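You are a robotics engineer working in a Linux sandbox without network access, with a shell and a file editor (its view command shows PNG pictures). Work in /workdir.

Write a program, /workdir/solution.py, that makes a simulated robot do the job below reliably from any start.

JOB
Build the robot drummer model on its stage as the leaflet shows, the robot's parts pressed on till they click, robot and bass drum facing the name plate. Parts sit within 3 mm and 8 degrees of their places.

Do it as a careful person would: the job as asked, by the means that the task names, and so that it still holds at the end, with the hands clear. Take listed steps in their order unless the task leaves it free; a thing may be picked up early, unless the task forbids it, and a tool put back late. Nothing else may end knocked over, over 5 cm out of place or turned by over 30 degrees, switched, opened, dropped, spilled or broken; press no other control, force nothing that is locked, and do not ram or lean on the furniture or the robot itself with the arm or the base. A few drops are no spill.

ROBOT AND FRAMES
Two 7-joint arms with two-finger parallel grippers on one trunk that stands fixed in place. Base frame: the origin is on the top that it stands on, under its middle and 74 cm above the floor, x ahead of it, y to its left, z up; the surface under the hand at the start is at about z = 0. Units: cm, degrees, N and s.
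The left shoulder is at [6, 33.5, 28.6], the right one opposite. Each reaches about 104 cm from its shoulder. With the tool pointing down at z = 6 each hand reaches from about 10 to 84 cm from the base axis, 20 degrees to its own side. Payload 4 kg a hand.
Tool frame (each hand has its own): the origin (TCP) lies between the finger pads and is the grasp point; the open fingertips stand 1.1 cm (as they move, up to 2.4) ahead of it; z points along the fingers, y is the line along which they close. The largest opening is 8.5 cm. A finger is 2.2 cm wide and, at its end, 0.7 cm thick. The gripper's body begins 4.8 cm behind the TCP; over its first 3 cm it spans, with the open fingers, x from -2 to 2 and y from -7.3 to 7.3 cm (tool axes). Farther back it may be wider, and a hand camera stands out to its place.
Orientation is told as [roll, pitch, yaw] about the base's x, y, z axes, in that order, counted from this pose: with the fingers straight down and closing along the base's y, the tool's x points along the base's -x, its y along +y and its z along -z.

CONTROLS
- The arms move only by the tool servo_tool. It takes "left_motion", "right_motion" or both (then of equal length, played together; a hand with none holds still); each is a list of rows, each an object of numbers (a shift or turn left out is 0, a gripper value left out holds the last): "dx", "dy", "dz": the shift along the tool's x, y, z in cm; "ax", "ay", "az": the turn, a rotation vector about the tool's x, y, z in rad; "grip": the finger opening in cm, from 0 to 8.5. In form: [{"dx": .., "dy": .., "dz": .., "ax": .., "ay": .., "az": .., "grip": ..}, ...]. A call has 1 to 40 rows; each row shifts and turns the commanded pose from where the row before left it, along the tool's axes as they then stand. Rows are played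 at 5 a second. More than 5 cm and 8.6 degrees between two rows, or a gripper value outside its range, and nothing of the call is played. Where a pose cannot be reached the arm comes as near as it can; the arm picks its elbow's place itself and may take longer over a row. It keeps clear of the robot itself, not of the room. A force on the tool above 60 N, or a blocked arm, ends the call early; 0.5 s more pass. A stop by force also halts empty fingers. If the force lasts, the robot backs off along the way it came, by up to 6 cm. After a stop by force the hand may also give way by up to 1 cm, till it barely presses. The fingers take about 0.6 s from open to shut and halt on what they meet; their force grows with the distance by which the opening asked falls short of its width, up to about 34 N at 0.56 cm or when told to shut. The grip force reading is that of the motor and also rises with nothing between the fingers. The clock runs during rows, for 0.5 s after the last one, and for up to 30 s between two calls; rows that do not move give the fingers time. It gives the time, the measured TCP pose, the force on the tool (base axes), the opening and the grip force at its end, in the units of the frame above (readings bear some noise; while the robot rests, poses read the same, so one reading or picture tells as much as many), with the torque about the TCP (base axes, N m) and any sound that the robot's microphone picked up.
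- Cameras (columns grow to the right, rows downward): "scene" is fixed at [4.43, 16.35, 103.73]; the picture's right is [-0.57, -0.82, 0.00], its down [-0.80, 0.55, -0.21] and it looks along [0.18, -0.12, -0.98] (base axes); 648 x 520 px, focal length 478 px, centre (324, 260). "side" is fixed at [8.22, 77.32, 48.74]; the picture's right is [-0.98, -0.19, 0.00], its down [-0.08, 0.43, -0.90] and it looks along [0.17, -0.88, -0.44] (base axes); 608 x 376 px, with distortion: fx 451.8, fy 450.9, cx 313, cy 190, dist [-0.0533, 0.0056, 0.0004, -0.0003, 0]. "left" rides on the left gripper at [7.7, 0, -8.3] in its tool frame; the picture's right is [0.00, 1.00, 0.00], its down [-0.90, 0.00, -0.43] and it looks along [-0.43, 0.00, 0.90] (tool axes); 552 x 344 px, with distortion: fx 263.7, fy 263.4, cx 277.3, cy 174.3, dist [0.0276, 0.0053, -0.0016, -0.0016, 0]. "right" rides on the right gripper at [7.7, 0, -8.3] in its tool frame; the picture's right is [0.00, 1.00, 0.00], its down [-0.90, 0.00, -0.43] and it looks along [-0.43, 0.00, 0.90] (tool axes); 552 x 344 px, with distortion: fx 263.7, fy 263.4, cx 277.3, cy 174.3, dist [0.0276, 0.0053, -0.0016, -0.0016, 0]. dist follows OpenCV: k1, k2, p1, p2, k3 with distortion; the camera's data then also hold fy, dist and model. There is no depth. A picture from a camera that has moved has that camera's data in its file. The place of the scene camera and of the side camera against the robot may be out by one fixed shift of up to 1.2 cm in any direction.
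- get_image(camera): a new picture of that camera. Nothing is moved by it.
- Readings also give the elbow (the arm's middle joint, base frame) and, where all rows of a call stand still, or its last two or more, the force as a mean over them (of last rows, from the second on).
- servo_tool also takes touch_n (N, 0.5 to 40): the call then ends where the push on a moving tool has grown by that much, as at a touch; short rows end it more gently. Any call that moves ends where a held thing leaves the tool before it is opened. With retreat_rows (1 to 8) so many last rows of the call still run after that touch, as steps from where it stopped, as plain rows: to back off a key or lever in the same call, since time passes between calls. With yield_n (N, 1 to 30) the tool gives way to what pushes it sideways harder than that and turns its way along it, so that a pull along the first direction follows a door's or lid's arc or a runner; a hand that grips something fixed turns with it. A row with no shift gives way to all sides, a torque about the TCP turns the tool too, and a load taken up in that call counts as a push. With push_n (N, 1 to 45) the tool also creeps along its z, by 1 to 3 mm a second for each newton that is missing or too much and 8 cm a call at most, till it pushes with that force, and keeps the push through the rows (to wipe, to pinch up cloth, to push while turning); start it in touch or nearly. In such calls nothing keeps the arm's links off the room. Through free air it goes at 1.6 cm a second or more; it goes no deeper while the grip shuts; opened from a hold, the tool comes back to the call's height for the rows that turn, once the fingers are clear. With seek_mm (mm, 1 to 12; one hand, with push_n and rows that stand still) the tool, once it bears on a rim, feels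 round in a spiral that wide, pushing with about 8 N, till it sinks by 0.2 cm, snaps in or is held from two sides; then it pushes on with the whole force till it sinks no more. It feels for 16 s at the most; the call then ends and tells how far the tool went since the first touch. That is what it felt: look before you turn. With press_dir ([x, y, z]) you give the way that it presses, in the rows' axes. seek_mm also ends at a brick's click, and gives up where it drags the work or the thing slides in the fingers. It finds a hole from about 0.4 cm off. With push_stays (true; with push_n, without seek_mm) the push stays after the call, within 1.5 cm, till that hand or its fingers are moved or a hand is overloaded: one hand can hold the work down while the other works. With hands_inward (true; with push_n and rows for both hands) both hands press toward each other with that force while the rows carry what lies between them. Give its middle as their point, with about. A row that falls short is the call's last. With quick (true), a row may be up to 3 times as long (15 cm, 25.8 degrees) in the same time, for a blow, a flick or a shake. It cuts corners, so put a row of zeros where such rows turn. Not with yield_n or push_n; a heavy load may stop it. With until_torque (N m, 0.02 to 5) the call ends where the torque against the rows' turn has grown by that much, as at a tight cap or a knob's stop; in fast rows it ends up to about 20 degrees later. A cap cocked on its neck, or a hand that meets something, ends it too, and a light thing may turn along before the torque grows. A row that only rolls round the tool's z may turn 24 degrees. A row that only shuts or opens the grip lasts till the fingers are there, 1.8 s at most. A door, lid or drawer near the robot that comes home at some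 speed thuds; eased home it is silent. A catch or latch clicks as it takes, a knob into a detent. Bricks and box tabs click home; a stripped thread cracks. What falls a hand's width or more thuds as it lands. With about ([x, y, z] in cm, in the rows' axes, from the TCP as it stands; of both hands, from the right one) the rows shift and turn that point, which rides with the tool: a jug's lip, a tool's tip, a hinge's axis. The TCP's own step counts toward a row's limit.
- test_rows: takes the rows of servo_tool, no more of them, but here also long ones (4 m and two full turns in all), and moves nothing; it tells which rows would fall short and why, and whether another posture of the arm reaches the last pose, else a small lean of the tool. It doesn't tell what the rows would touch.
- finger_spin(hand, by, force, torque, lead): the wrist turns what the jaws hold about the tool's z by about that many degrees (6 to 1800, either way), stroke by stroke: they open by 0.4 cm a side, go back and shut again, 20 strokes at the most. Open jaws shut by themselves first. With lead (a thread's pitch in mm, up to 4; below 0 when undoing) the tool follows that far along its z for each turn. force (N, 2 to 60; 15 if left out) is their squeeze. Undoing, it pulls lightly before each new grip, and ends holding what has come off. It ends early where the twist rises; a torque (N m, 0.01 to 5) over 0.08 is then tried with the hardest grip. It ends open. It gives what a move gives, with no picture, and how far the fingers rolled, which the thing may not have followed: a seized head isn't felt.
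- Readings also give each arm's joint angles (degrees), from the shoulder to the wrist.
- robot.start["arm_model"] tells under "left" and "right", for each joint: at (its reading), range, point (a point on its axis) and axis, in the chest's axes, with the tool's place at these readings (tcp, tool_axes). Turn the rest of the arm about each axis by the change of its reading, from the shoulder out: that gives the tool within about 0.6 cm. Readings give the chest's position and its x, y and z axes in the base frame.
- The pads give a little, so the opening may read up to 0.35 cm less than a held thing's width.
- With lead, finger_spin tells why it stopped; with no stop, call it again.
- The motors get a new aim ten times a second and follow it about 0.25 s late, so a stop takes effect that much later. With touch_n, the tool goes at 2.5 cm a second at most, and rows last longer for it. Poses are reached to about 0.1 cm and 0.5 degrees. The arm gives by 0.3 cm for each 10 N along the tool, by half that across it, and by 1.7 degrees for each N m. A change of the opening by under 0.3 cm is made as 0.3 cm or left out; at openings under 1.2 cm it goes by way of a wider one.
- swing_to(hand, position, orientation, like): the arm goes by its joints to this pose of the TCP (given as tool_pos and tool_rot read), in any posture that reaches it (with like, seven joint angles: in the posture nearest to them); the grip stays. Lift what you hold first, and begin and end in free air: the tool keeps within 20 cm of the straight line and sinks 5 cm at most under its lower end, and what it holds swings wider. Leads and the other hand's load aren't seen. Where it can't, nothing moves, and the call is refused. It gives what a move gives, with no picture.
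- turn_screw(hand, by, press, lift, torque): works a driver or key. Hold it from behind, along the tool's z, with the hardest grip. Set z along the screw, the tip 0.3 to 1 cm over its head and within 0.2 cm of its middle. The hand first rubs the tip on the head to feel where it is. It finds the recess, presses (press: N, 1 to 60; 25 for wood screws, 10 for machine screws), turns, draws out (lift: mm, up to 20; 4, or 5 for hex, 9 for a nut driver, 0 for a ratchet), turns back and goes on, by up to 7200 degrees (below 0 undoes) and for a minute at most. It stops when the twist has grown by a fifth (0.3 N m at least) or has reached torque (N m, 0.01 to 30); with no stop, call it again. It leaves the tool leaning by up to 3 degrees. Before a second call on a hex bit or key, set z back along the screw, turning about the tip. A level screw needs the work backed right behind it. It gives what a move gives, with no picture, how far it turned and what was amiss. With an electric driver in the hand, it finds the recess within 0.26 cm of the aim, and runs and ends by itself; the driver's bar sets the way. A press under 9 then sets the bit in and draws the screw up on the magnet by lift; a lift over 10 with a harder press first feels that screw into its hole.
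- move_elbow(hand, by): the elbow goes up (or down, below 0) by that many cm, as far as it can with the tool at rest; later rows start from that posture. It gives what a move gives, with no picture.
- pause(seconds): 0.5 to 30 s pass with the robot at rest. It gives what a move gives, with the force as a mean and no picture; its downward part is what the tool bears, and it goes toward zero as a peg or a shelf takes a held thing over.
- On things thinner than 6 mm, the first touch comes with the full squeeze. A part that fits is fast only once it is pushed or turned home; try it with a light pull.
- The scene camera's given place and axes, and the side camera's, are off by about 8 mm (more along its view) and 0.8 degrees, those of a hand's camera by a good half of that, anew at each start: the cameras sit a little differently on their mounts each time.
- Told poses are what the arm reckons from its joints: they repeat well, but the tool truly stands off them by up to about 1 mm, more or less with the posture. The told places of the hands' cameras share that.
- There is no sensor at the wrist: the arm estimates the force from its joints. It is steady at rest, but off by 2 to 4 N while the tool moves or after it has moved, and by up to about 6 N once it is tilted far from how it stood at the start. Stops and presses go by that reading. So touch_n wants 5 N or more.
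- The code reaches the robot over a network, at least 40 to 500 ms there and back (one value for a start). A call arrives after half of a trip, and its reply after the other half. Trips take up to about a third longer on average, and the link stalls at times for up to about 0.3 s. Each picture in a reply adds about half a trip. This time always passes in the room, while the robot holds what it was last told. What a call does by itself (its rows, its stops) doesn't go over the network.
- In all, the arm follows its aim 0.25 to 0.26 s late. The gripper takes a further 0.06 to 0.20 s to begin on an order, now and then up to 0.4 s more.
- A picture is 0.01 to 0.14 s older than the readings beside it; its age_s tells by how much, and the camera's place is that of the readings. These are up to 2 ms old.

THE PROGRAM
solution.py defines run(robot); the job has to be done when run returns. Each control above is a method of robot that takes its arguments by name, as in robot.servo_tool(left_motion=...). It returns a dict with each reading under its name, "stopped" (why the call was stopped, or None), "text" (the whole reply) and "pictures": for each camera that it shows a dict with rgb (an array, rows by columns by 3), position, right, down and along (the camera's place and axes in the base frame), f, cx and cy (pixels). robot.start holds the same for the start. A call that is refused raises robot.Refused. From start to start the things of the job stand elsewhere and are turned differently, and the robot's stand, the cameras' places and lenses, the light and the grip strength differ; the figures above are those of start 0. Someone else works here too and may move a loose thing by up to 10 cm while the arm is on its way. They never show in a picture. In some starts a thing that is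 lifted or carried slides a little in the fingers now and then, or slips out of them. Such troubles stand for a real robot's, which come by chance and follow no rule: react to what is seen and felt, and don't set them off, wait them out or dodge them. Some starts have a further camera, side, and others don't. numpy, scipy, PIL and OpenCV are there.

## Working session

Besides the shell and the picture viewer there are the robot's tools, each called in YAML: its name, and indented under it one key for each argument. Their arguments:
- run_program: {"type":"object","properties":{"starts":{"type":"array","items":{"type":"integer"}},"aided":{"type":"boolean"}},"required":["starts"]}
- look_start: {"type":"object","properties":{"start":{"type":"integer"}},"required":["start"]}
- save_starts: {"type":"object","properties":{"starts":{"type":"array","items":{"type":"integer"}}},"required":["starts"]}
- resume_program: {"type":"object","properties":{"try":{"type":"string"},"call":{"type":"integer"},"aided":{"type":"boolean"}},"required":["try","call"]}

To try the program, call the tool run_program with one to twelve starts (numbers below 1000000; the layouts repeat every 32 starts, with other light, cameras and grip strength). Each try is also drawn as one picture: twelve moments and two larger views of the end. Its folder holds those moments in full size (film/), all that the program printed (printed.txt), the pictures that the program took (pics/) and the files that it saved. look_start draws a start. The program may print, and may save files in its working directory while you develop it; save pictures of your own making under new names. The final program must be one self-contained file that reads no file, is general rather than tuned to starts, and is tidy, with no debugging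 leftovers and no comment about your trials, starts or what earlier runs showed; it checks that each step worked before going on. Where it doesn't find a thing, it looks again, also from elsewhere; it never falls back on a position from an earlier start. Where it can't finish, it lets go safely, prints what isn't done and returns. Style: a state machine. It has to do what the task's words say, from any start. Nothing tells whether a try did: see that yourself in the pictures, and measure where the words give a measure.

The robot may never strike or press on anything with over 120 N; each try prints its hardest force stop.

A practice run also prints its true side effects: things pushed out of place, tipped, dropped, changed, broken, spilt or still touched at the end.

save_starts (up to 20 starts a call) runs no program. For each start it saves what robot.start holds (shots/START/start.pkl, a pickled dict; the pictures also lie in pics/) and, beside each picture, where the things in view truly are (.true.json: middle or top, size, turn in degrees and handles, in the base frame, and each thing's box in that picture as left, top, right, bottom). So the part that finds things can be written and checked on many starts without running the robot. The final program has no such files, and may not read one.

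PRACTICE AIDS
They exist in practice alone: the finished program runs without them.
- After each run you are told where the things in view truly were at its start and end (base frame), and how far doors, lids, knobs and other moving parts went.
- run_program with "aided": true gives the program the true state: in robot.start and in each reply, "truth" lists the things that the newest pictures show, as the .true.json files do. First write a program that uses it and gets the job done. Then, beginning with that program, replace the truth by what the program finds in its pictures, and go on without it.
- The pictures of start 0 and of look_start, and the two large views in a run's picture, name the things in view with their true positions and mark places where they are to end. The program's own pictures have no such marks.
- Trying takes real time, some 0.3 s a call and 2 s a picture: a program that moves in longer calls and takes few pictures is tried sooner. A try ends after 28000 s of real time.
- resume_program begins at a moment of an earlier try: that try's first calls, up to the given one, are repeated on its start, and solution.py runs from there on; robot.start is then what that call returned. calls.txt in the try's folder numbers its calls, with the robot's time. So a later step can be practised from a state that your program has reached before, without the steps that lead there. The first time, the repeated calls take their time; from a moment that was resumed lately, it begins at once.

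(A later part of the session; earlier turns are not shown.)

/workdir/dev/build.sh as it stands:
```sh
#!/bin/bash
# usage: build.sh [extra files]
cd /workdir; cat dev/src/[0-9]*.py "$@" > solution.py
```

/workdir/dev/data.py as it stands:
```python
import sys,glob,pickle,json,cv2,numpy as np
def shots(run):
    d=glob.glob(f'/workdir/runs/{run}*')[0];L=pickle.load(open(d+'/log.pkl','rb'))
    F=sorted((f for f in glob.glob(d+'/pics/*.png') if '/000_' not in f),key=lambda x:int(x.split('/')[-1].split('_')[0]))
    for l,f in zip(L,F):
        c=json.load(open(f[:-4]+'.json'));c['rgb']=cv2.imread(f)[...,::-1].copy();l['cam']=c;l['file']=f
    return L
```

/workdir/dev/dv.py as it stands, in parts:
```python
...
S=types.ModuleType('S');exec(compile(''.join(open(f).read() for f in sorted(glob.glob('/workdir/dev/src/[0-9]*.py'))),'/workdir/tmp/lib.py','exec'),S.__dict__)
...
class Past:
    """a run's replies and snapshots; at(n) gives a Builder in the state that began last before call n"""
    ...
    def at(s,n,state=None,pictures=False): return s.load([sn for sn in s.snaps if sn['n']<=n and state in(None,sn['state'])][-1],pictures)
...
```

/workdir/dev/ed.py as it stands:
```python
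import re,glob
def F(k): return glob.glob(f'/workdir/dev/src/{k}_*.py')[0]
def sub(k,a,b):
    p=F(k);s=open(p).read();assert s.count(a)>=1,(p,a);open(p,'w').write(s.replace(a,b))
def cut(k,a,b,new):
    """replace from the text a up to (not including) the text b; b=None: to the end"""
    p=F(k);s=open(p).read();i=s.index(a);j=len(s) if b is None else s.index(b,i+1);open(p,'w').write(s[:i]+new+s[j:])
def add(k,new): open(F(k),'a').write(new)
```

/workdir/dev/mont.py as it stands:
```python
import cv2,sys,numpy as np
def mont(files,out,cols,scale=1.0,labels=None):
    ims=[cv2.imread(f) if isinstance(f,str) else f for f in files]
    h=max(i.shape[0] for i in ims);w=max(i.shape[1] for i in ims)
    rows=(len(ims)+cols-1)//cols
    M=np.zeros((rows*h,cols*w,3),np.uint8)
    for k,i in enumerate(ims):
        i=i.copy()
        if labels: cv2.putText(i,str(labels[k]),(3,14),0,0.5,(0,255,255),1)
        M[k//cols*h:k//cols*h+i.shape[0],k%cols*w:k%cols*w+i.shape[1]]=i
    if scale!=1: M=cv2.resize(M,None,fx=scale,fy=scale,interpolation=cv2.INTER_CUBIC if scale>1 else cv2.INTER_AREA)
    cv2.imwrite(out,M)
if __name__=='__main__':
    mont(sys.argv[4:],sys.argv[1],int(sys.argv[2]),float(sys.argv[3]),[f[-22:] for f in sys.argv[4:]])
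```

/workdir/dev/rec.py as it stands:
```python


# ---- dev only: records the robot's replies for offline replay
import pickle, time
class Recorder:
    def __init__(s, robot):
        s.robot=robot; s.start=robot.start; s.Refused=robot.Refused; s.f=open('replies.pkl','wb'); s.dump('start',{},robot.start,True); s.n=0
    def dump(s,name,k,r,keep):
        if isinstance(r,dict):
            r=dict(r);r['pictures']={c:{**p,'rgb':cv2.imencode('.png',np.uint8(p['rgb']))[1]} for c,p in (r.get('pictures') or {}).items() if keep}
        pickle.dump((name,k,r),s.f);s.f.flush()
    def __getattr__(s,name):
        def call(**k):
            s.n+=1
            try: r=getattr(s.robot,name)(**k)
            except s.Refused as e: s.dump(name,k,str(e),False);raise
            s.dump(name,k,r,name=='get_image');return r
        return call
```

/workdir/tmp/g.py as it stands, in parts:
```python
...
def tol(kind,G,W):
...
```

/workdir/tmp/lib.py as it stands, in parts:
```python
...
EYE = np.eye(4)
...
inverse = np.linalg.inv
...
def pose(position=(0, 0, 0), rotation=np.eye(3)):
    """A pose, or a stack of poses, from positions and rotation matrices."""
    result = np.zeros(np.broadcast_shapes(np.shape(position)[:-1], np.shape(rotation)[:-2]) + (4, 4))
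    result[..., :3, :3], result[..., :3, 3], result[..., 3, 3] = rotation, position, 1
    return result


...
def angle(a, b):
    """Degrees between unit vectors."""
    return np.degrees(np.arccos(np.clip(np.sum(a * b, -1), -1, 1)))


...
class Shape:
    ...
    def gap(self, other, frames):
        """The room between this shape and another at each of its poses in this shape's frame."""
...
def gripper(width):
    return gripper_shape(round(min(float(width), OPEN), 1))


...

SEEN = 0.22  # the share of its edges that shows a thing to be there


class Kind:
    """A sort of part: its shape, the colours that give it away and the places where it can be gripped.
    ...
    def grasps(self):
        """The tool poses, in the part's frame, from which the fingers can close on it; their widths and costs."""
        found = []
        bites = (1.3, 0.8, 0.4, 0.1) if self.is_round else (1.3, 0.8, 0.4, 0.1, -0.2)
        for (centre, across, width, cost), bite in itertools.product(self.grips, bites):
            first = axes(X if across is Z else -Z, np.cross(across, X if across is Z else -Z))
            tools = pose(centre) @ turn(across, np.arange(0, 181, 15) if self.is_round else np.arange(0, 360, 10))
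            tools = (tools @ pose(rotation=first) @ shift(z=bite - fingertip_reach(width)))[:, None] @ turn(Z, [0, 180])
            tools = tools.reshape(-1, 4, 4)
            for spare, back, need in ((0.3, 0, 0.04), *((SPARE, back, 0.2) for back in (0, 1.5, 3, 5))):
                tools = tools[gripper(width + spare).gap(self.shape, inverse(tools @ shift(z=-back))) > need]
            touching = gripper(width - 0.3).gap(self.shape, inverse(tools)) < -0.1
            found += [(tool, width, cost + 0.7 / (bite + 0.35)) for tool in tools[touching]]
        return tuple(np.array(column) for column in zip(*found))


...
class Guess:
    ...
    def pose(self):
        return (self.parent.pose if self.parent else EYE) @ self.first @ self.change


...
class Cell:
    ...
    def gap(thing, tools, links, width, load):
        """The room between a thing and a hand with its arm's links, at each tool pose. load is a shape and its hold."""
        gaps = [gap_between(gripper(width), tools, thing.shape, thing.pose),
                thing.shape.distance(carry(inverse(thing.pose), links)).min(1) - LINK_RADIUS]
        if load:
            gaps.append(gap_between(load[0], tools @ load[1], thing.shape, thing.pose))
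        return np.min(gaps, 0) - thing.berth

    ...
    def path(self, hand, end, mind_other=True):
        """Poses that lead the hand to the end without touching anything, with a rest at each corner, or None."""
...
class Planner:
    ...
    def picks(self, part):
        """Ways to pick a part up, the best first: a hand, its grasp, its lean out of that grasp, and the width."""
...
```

```bash
cd /workdir; cat dev/py; cat > tmp/g2.py <<'E'
import sys;sys.path.insert(0,'/workdir/tmp')
from dv import *
from g import tol
for run,n in (('032_start1069',305),('032_start1069',325),('032_start1069',348),('032_start1069',400),('028_start14',335),('028_start29',383),('028_start31',404),('029_start1028',381),('031_start1035',180),('032_start1067',232),('031_start1045',177),('031_start1039',435)):
    P=Past(run);b=P.at(n,'PICK');p=b.part;print(run,n,p.name,p.centre)
    for i,(h,g,lean,w) in zip(range(3),b.planner.picks(p)): print('    ',h.name,w,g[:3,3],g[:3,2],'tilt %.0f'%S.angle((p.pose@g)[:3,2],-S.Z),'lean' if not np.allclose(lean,S.EYE) else '',tol(p.kind,g[None],np.array([w])))
E
dev/py tmp/g2.py > tmp/g_old.txt; cat > tmp/e.py <<'E'
from ed import *
sub('22','''            touching = gripper(width - 0.3).gap(self.shape, inverse(tools)) < -0.1
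            found += [(tool, width, cost + 0.7 / (bite + 0.35)) for tool in tools[touching]]
''','''            misses = [gripper(width - 0.3).gap(self.shape, inverse(tools @ error)) > -0.1 for error in AIMING_ERRORS]
            found += [(tool, width, cost + 0.7 / (bite + 0.35) + 2 * sum(missed))
                      for tool, missed in zip(tools, np.transpose(misses)) if not missed[0]]
''')
sub('22','''SEEN = 0.22  # the share of its edges that shows a thing to be there
''','''SEEN = 0.22  # the share of its edges that shows a thing to be there
# The shifts of the tool in spite of which a good grasp still catches the part.
AIMING_ERRORS = [EYE, *(pose(size * way) for size in (0.12, 0.25) for way in (-Z, X, -X))]
''')
E
dev/py tmp/e.py; dev/py tmp/g2.py > tmp/g_new.txt; paste -d'|' <(cut -c1-84 tmp/g_old.txt | awk '{printf "%-84s\n",$0}') tmp/g_new.txt | cut -c1-175
```

```text
#!/bin/bash
cd /workdir; OPENBLAS_NUM_THREADS=1 PYTHONPATH=$PYTHONPATH:/workdir/dev exec python3 "$@"
032_start1069 305 large tom [14.7  40.1   1.97]                                     |032_start1069 305 large tom [14.7  40.1   1.97]
     left 2 [ 0.69 -1.9  -1.37] [-0.3   0.81  0.5 ] tilt 38  [0.]                   |     left 2 [ 0.   -1.44 -1.64] [0.   0.71 0.71] tilt 45  [0.2]
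     left 2 [ 0.   -1.44 -1.64] [0.   0.71 0.71] tilt 45  [0.2]                     |     left 2 [ 0.49 -1.35 -1.64] [-0.24  0.66  0.71] tilt 50  [0.1]
     left 2 [ 0.69 -1.9  -1.37] [-0.3   0.81  0.5 ] tilt 38  [0.]                   |     left 2 [ 0.49 -1.35 -1.64] [-0.24  0.66  0.71] tilt 50  [0.1]
032_start1069 325 large tom [15.22 40.75  2.04]                                     |032_start1069 325 large tom [15.22 40.75  2.04]
     left 2 [-1.99  0.35 -1.37] [ 0.85 -0.15  0.5 ] tilt 39  [0.]                   |     left 2 [-1.25  0.72 -1.64] [ 0.61 -0.35  0.71] tilt 44  [0.1]
     left 2 [-1.25  0.72 -1.64] [ 0.61 -0.35  0.71] tilt 44  [0.1]                  |     left 2 [-1.42  0.25 -1.64] [ 0.7  -0.12  0.71] tilt 50  [0.2]
     left 2 [-1.99  0.35 -1.37] [ 0.85 -0.15  0.5 ] tilt 39  [0.]                   |     left 2 [-1.42  0.25 -1.64] [ 0.7  -0.12  0.71] tilt 50  [0.2]
032_start1069 348 large tom [12.64 41.92  1.97]                                     |032_start1069 348 large tom [12.64 41.92  1.97]
     left 4 [0.9  0.52 3.34] [-0.61 -0.35 -0.71] tilt 46  [0.]                      |     left 4 [0.9  0.52 3.34] [-0.61 -0.35 -0.71] tilt 46  [0.]
     left 4 [1.3  0.23 3.62] [-0.7  -0.12 -0.71] tilt 46  [0.2]                     |     left 4 [1.3  0.23 3.62] [-0.7  -0.12 -0.71] tilt 46  [0.2]
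     left 4 [1.14 0.66 3.62] [-0.61 -0.35 -0.71] tilt 46  [0.]                      |     left 4 [1.14 0.66 3.62] [-0.61 -0.35 -0.71] tilt 46  [0.]
032_start1069 400 large tom [12.64 41.92  1.97]                                     |032_start1069 400 large tom [12.64 41.92  1.97]
     left 4 [0.9  0.52 3.34] [-0.61 -0.35 -0.71] tilt 46  [0.]                      |     left 4 [0.9  0.52 3.34] [-0.61 -0.35 -0.71] tilt 46  [0.]
     left 4 [1.3  0.23 3.62] [-0.7  -0.12 -0.71] tilt 46  [0.2]                     |     left 4 [1.3  0.23 3.62] [-0.7  -0.12 -0.71] tilt 46  [0.2]
     left 4 [1.14 0.66 3.62] [-0.61 -0.35 -0.71] tilt 46  [0.]                      |     left 4 [1.14 0.66 3.62] [-0.61 -0.35 -0.71] tilt 46  [0.]
028_start14 335 large tom [24.37 40.68  1.99]                                       |028_start14 335 large tom [24.37 40.68  1.99]
     left 2 [-0.77  2.12 -0.8 ] [ 0.33 -0.91  0.26] tilt 38  [0.1]                  |     left 4 [0.   1.87 2.3 ] [-0. -1. -0.] tilt 16  [0.]
     left 2 [-0.77  2.12 -0.8 ] [ 0.33 -0.91  0.26] tilt 38  [0.1]                  |     left 4 [0.   1.47 2.3 ] [-0. -1. -0.] tilt 16  [0.]
     left 4 [0.   1.87 2.3 ] [-0. -1. -0.] tilt 16  [0.]                            |     left 2 [ 0.    1.44 -1.64] [-0.   -0.71  0.71] tilt 47  [0.1]
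028_start29 383 large tom [14.45 34.14  1.96]                                       |028_start29 383 large tom [14.45 34.14  1.96]
     left 2 [ 0.49 -1.35 -1.64] [-0.24  0.66  0.71] tilt 47  [0.1]                  |     left 2 [ 0.49 -1.35 -1.64] [-0.24  0.66  0.71] tilt 47  [0.1]
     left 2 [ 1.25 -0.72 -1.64] [-0.61  0.35  0.71] tilt 49  [0.2]                  |     left 2 [ 1.25 -0.72 -1.64] [-0.61  0.35  0.71] tilt 49  [0.2]
     right 2 [ 0.77 -2.12 -0.8 ] [-0.33  0.91  0.26] tilt 23  [0.]                  |     left 2 [ 0.49 -1.35 -1.64] [-0.24  0.66  0.71] tilt 47  [0.1]
028_start31 404 small tom [10.65 20.84  1.39]                                       |028_start31 404 small tom [10.65 20.84  1.39]
     left 2.0 [ 0.    1.44 -1.64] [-0.   -0.71  0.71] tilt 46  [0.1]                |     left 2.0 [ 0.    1.44 -1.64] [-0.   -0.71  0.71] tilt 46  [0.1]
     left 2.0 [ 0.49  1.35 -1.64] [-0.24 -0.66  0.71] tilt 46  [0.3]                |     left 2.0 [ 0.49  1.35 -1.64] [-0.24 -0.66  0.71] tilt 46  [0.3]
     left 2.0 [ 0.92  1.1  -1.64] [-0.45 -0.54  0.71] tilt 46  [0.2]                |     left 2.0 [ 0.92  1.1  -1.64] [-0.45 -0.54  0.71] tilt 46  [0.2]
029_start1028 381 large tom [21.59 47.12  2.02]                                     |029_start1028 381 large tom [21.59 47.12  2.02]
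     right 2 [-1.75  1.01 -1.37] [ 0.75 -0.43  0.5 ] tilt 31  [0.]                  |     right 2 [-1.25  0.72 -1.64] [ 0.61 -0.35  0.71] tilt 46  [0.1]
     right 2 [-1.75  1.01 -1.37] [ 0.75 -0.43  0.5 ] tilt 31  [0.]                  |     right 2 [-1.25  0.72 -1.64] [ 0.61 -0.35  0.71] tilt 46  [0.1]
     right 4 [-1.4   0.81  1.37] [ 0.75 -0.43  0.5 ] tilt 31  [0.2]                 |     right 4 [-1.4   0.81  1.37] [ 0.75 -0.43  0.5 ] tilt 31  [0.2]
031_start1035 180 left arm [ 19.75 -42.14   0.96]                                   |031_start1035 180 left arm [ 19.75 -42.14   0.96]
     right 1.25 [ 2.49 -1.29  0.63] [-0.94 -0.34  0.  ] tilt 23  [0.1]              |     right 1.25 [ 2.49 -1.29  0.63] [-0.94 -0.34  0.  ] tilt 23  [0.1]
     right 1.25 [ 2.49 -1.29  0.63] [-0.94 -0.34  0.  ] tilt 23  [0.1]              |     right 1.25 [ 2.49 -1.29  0.63] [-0.94 -0.34  0.  ] tilt 23  [0.1]
032_start1067 232 left arm [ 18.01 -42.48   0.64]                                   |032_start1067 232 left arm [ 18.01 -42.48   0.64]
     right 1.55 [2.49 1.21 0.78] [-0.94 -0.34  0.  ] tilt 17 lean [0.2]             |     right 1.55 [2.49 1.21 0.78] [-0.94 -0.34  0.  ] tilt 17 lean [0.2]
     right 1.55 [2.49 1.21 0.78] [-0.94 -0.34  0.  ] tilt 17 lean [0.2]             |     right 1.55 [2.49 1.21 0.78] [-0.94 -0.34  0.  ] tilt 17 lean [0.2]
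031_start1045 177 left arm [ 15.38 -34.31   0.66]                                   |031_start1045 177 left arm [ 15.38 -34.31   0.66]
     left 1.25 [ 2.31 -1.79  0.63] [-0.98 -0.17  0.  ] tilt 7 lean [0.3]            |     left 1.25 [ 2.31 -1.79  0.63] [-0.98 -0.17  0.  ] tilt 7 lean [0.3]
     left 1.25 [ 2.61 -1.74  0.63] [-0.98 -0.17  0.  ] tilt 7 lean [0.]             |     left 1.25 [ 2.49 -1.29  0.63] [-0.94 -0.34  0.  ] tilt 17 lean [0.1]
     left 1.25 [ 2.49 -1.29  0.63] [-0.94 -0.34  0.  ] tilt 17 lean [0.1]           |     left 1.25 [ 2.61 -1.74  0.63] [-0.98 -0.17  0.  ] tilt 7 lean [0.]
031_start1039 435 small tom [14.64 14.22  1.48]                                     |031_start1039 435 small tom [14.64 14.22  1.48]
     left 2.0 [-0.67 -1.85 -0.73] [0.33 0.91 0.26] tilt 19  [0.4]                   |     left 2.0 [-0.67 -1.85 -0.73] [0.33 0.91 0.26] tilt 19  [0.4]
     left 2.0 [-0.67 -1.85 -0.73] [0.33 0.91 0.26] tilt 19  [0.4]                   |     left 2.0 [-0.67 -1.85 -0.73] [0.33 0.91 0.26] tilt 19  [0.4]
     left 2.0 [-0.77 -2.12 -0.8 ] [0.33 0.91 0.26] tilt 19  [0.1]                   |     left 2.0 [-0.6  -1.66 -1.22] [0.3  0.81 0.5 ] tilt 31  [0.4]
```

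```bash
cd /workdir && diff -r tmp/src_031 dev/src | head -200; ls runs 2>/dev/null | tail -20; ls
```

```text
diff -r tmp/src_031/22_kit.py dev/src/22_kit.py
3a4,5
> # The shifts of the tool in spite of which a good grasp still catches the part.
> AIMING_ERRORS = [EYE, *(pose(size * way) for size in (0.12, 0.25) for way in (-Z, X, -X))]
51,52c53,55
<             touching = gripper(width - 0.3).gap(self.shape, inverse(tools)) < -0.1
<             found += [(tool, width, cost + 0.7 / (bite + 0.35)) for tool in tools[touching]]
---
>             misses = [gripper(width - 0.3).gap(self.shape, inverse(tools @ error)) > -0.1 for error in AIMING_ERRORS]
>             found += [(tool, width, cost + 0.7 / (bite + 0.35) + 2 * sum(missed))
>                       for tool, missed in zip(tools, np.transpose(misses)) if not missed[0]]
diff -r tmp/src_031/50_scene.py dev/src/50_scene.py
120,121c120,121
<     def confirm(self, part, frame, sights):
<         """Fits a part's edges from this pose and from its twins, and takes the best if enough of them are there."""
---
>     def confirm(self, part, frames, sights):
>         """Fits a part's edges from these poses and their twins, and takes the best if enough of them are there."""
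123c123
<         twins = frame @ part.kind.twins
---
>         twins = np.concatenate([frame @ part.kind.twins for frame in frames])
125c125
<         for index in np.argsort(-scores)[:6]:
---
>         for index in np.argsort(-scores)[:6 * len(frames)]:
163c163
<                         self.confirm(part, frame, updated)
---
>                         self.confirm(part, [frame], updated)
185,187c185,188
<             sights = self.sights(pictures, [part])
<             if not (self.confirm(part, part.pose, sights)
<                     or self.confirm(part, self.fit(part.kind, target, sights)[1], sights)):
---
>             sights, frames = self.sights(pictures, [part]), [part.pose]
>             for _ in range(2):
>                 frames.append(self.fit(part.kind, carry(frames[-1], part.shape.centre[None])[0], sights)[1])
>             if not self.confirm(part, frames, sights):
191c192
<                 target = part.centre
---
>             target = part.centre
220c221
<         for frame, favour in ((part.pose, 1.15), (slid[0] @ hand.hold, 1)):
---
>         for frame, favour in ((part.pose, 1.15), (hand.tool @ hand.first_hold, 1.05), (slid[0] @ hand.hold, 1)):
278a280,281
>         if part.parent is not self.stage:
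>             hidden += 6 * [blocked(part.parent.centre, eyes, self.solids([part, part.parent]), 0)]
diff -r tmp/src_031/70_builder.py dev/src/70_builder.py
117,119c117,120
<         if hand.slide(tool, step=0.35, touch_n=TOUCH + 1):
<             if length(hand.tool[:3, 3] - tool[:3, 3]) > 0.45:
<                 raise Setback('the fingers met something on the way')
---
>         has_touched = hand.slide(tool, step=0.35, touch_n=TOUCH + 1)
>         if length(hand.tool[:3, 3] - tool[:3, 3]) > (0.45 if has_touched else 0.8):
>             raise Setback('the fingers did not get to it')
>         if has_touched:
029_start1033
029_start1037
030_start1024
030_start1026
030_start1029
030_start1030
030_start1032
030_start1034
031_start1035
031_start1036
031_start1039
031_start1041
031_start1042
031_start1045
032_start1048
032_start1049
032_start1059
032_start1067
032_start1069
032_start1074
dev
pics
runs
shots
solution.py
start0
tmp
```

```bash
cd /workdir && cat dev/src/22_kit.py
```

```text
# ------------------------------------------------------------------------------------------------ kit

SEEN = 0.22  # the share of its edges that shows a thing to be there
# The shifts of the tool in spite of which a good grasp still catches the part.
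AIMING_ERRORS = [EYE, *(pose(size * way) for size in (0.12, 0.25) for way in (-Z, X, -X))]


class Kind:
    """A sort of part: its shape, the colours that give it away and the places where it can be gripped.

    A grip is a point, the line along which the fingers close, the width there and a cost. The robot's parts
    click, and have a crown: the height of the spot over the socket that can be pressed. Chrome blurs edges,
    so a smaller share of them counts as seen on parts that have much of it.
    """

    def __init__(self, shape, key, grips, is_round=False, crown=None, seen=SEEN):
        self.shape, self.key, self.grips = shape, key, grips
        self.is_round, self.crown, self.seen = is_round, crown, seen
        self.spins = turn(Z, np.arange(0, 360, 20) if is_round else [0])

    def guess(self, frame, shifts, leans, parent=None, start=None):
        return Guess(frame, shifts, (leans, leans, 0.1 if self.is_round else max(leans, 2.5)), parent, start)

    def alike(self, frame, other, degrees=30):
        """Whether two poses show the part turned the same way."""
        return (angle(frame[:3, :3].T, other[:3, :3].T)[2 * self.is_round:] < degrees).all()

    def keyed(self):
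        """The points of the skin that have the key colours."""
        points, _, owners, _ = self.shape.skin
        return points[np.isin(self.shape.colours[owners], self.key)]

    def twins(self):
        """The turns about its main body that may leave a part looking much the same."""
        heart = (self.keyed.min(0) + self.keyed.max(0)) / 2
        turns = turn(X, [0, 90, 180]) if self.is_round else CUBE_TURNS
        return pose(heart) @ turns @ pose(-heart)

    def grasps(self):
        """The tool poses, in the part's frame, from which the fingers can close on it; their widths and costs."""
        found = []
        bites = (1.3, 0.8, 0.4, 0.1) if self.is_round else (1.3, 0.8, 0.4, 0.1, -0.2)
        for (centre, across, width, cost), bite in itertools.product(self.grips, bites):
            first = axes(X if across is Z else -Z, np.cross(across, X if across is Z else -Z))
            tools = pose(centre) @ turn(across, np.arange(0, 181, 15) if self.is_round else np.arange(0, 360, 10))
            tools = (tools @ pose(rotation=first) @ shift(z=bite - fingertip_reach(width)))[:, None] @ turn(Z, [0, 180])
            tools = tools.reshape(-1, 4, 4)
            for spare, back, need in ((0.3, 0, 0.04), *((SPARE, back, 0.2) for back in (0, 1.5, 3, 5))):
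                tools = tools[gripper(width + spare).gap(self.shape, inverse(tools @ shift(z=-back))) > need]
            misses = [gripper(width - 0.3).gap(self.shape, inverse(tools @ error)) > -0.1 for error in AIMING_ERRORS]
            found += [(tool, width, cost + 0.7 / (bite + 0.35) + 2 * sum(missed))
                      for tool, missed in zip(tools, np.transpose(misses)) if not missed[0]]
        return tuple(np.array(column) for column in zip(*found))


class Thing:
    """Something in the room, with its pose if that is known, and the berth that the hands give it."""

    def __init__(self, name, shape, place=None, berth=0.15):
        self.name, self.shape, self.pose, self.berth = name, shape, place, berth

    @property
    def centre(self):
        return carry(self.pose, self.shape.centre[None])[0]


class Part(Thing):
    """A part of the model, its seat on its parent, and how far it has got."""

    def __init__(self, name, kind, parent, seat):
        super().__init__(name, kind.shape)
        self.kind, self.parent, self.offset = kind, parent, shift(*seat)
        self.pictures = []  # those that show it where it now lies
        self.certain = False  # whether they leave no doubt which way round it lies
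        self.seated = self.clicked = self.done = False
        self.tries = self.fumbles = 0

    @property
    def seat(self):
        """Where the part belongs; a round part keeps the turn that it has."""
        seat = self.parent.pose @ self.offset
        if self.kind.is_round and self.pose is not None:
            heading = np.cross(self.pose[:3, 1], self.pose[:3, 2] + 1.01 * seat[:3, 2])
            return pose(seat[:3, 3], axes(seat[:3, 2], heading))
        return seat

    @property
    def misfit(self):
        """How far the part is from its seat: sideways and upward in cm, and in degrees."""
        error = to_motion(inverse(self.seat) @ self.pose)
        return length(error[:2]), error[2], np.degrees(length(error[3:]))

    @property
    def in_place(self):
        """Whether its middle is where it belongs; a part that is still to be pressed home may stand a little proud."""
        *sideways, height = carry(inverse(self.seat), self.centre[None])[0] - self.shape.centre
        proud = 0.5 if self.kind.crown and not self.clicked else 0
        return length([*sideways, max(height - proud, -height, 0)]) < 0.3 and self.misfit[2] < 7

    def crosses(self, twin):
        """Whether this part and one of the same kind would pass each other on the ways to their seats."""
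        return (self.centre - twin.centre)[1] * (self.seat - twin.seat)[1, 3] < 0

    def trade(self, twin):
        """Swaps places with a part of the same kind."""
        for name in ('pose', 'pictures', 'certain'):
            mine = getattr(self, name)
            setattr(self, name, getattr(twin, name))
            setattr(twin, name, mine)


def drum_kind(shape, radius, bottom, top, foot):
    grips = [((0, 0, (bottom + top) / 2), X, 2 * radius, 0), ((0, 0, top - 0.5), X, 2 * radius, 0.5),
             ((0, 0, -0.2), X, 2 * foot, 1)]
    return Kind(shape, (RED, CREAM), grips, is_round=True, seen=0.2)


def cymbal_kind(radius):
    return Kind(cymbal(radius), (YELLOW,), [((0, 0, 1.25), X, 1.3, 0), ((0, 0, 0.1), X, 2 * radius, 8)], is_round=True)


LEGS_KIND = Kind(LEGS, (BLUE,), [((0, 0, 4), X, 3.6, 0), ((0, -2.4, 3.95), X, 3.5, 3), ((0, 0, 0.6), X, 2.4, 4),
                                 ((0, -1.2, 3.95), Y, 4.8, 3), ((0, -2.9, 2.25), Z, 4.5, 3)], crown=5.5)
TORSO_KIND = Kind(TORSO, (BLUE,), [((0, 0, 2.9), Y, 2.85, 0), ((0, 0, 1.1), Y, 2.85, 1), ((0, 0, 0.5), X, 4, 2),
                                   ((2.2, 0, 2), Z, 4, 3), ((-2.2, 0, 2), Z, 4, 3)], crown=5.3)
ARM_KIND = Kind(ARM, (BLUE,), [((0, -2.9, 0.65), X, 1.2, 0), ((0, 0.3, 0.78), Z, 1.55, 1), ((0, 0.3, 0.78), X, 1.5, 2),
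                               ((0, -2.2, 0.63), Z, 1.25, 2)], crown=1.55)
HEAD_KIND = Kind(HEAD, (BLUE,), [((0, 0, 1.3), Y, 2.65, 0), ((0, 0, 1.2), X, 3.8, 0.5)], crown=2.5)
BASS_KIND = Kind(BASS, (RED, CREAM), [((0, 0, 5.1), Y, 4, 0), ((0, 0, 3.9), X, 5.6, 2)])
STAND_KIND = Kind(STAND, (DARK,), [((0, 0, 9.65), X, 1.4, 2), ((0, 0, 5.5), X, 1.2, 0), ((0, 0, 4.8), X, 1.2, 0.7),
                                   ((0, 0, 0.6), X, 2.8, 1)], is_round=True, seen=0.16)


def kit(stage):
    """The parts in the leaflet's order."""
    legs = Part('legs', LEGS_KIND, stage, (0, 5.8, 1.6))
    torso = Part('torso', TORSO_KIND, legs, (0, 0, 4.6))
    bass = Part('bass drum', BASS_KIND, stage, (0, -5.2, 1.6))
    large_stand = Part("large cymbal's stand", STAND_KIND, stage, (-9.8, -5.2, 1.6))
    small_stand = Part("small cymbal's stand", STAND_KIND, stage, (9.8, -5.2, 1.6))
    return [legs,
            torso,
            Part('right arm', ARM_KIND, torso, (-3.2, 0, 2.4)),
            Part('left arm', ARM_KIND, torso, (3.2, 0, 2.4)),
            Part('head', HEAD_KIND, torso, (0, 0, 4.4)),
            Part('snare drum', drum_kind(SNARE, 2.2, 3.6, 4.9, 1.5), stage, (6.6, 2.8, 1.6)),
            Part('floor tom', drum_kind(FLOOR_TOM, 2.3, 1.2, 5.2, 1.5), stage, (-6.6, 2.8, 1.6)),
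            bass,
            Part('large tom', drum_kind(LARGE_TOM, 2, 1.1, 3.5, 1), bass, (-2.6, 0, 7.8)),
            Part('small tom', drum_kind(SMALL_TOM, 1.5, 1.1, 2.7, 1), bass, (2.6, 0, 7.8)),
            large_stand,
            small_stand,
            Part('large cymbal', cymbal_kind(2.9), large_stand, (0, 0, 9.8)),
            Part('small cymbal', cymbal_kind(2.1), small_stand, (0, 0, 9.8))]
```

```bash
cd /workdir && dev/build.sh && python3 dev/lint.py | grep -v "unused local"; dev/build.sh dev/rec.py dev/log.py && python3 -m py_compile solution.py && wc solution.py
```

```text
unused globals []
long []
  2165  13474 116947 solution.py
```

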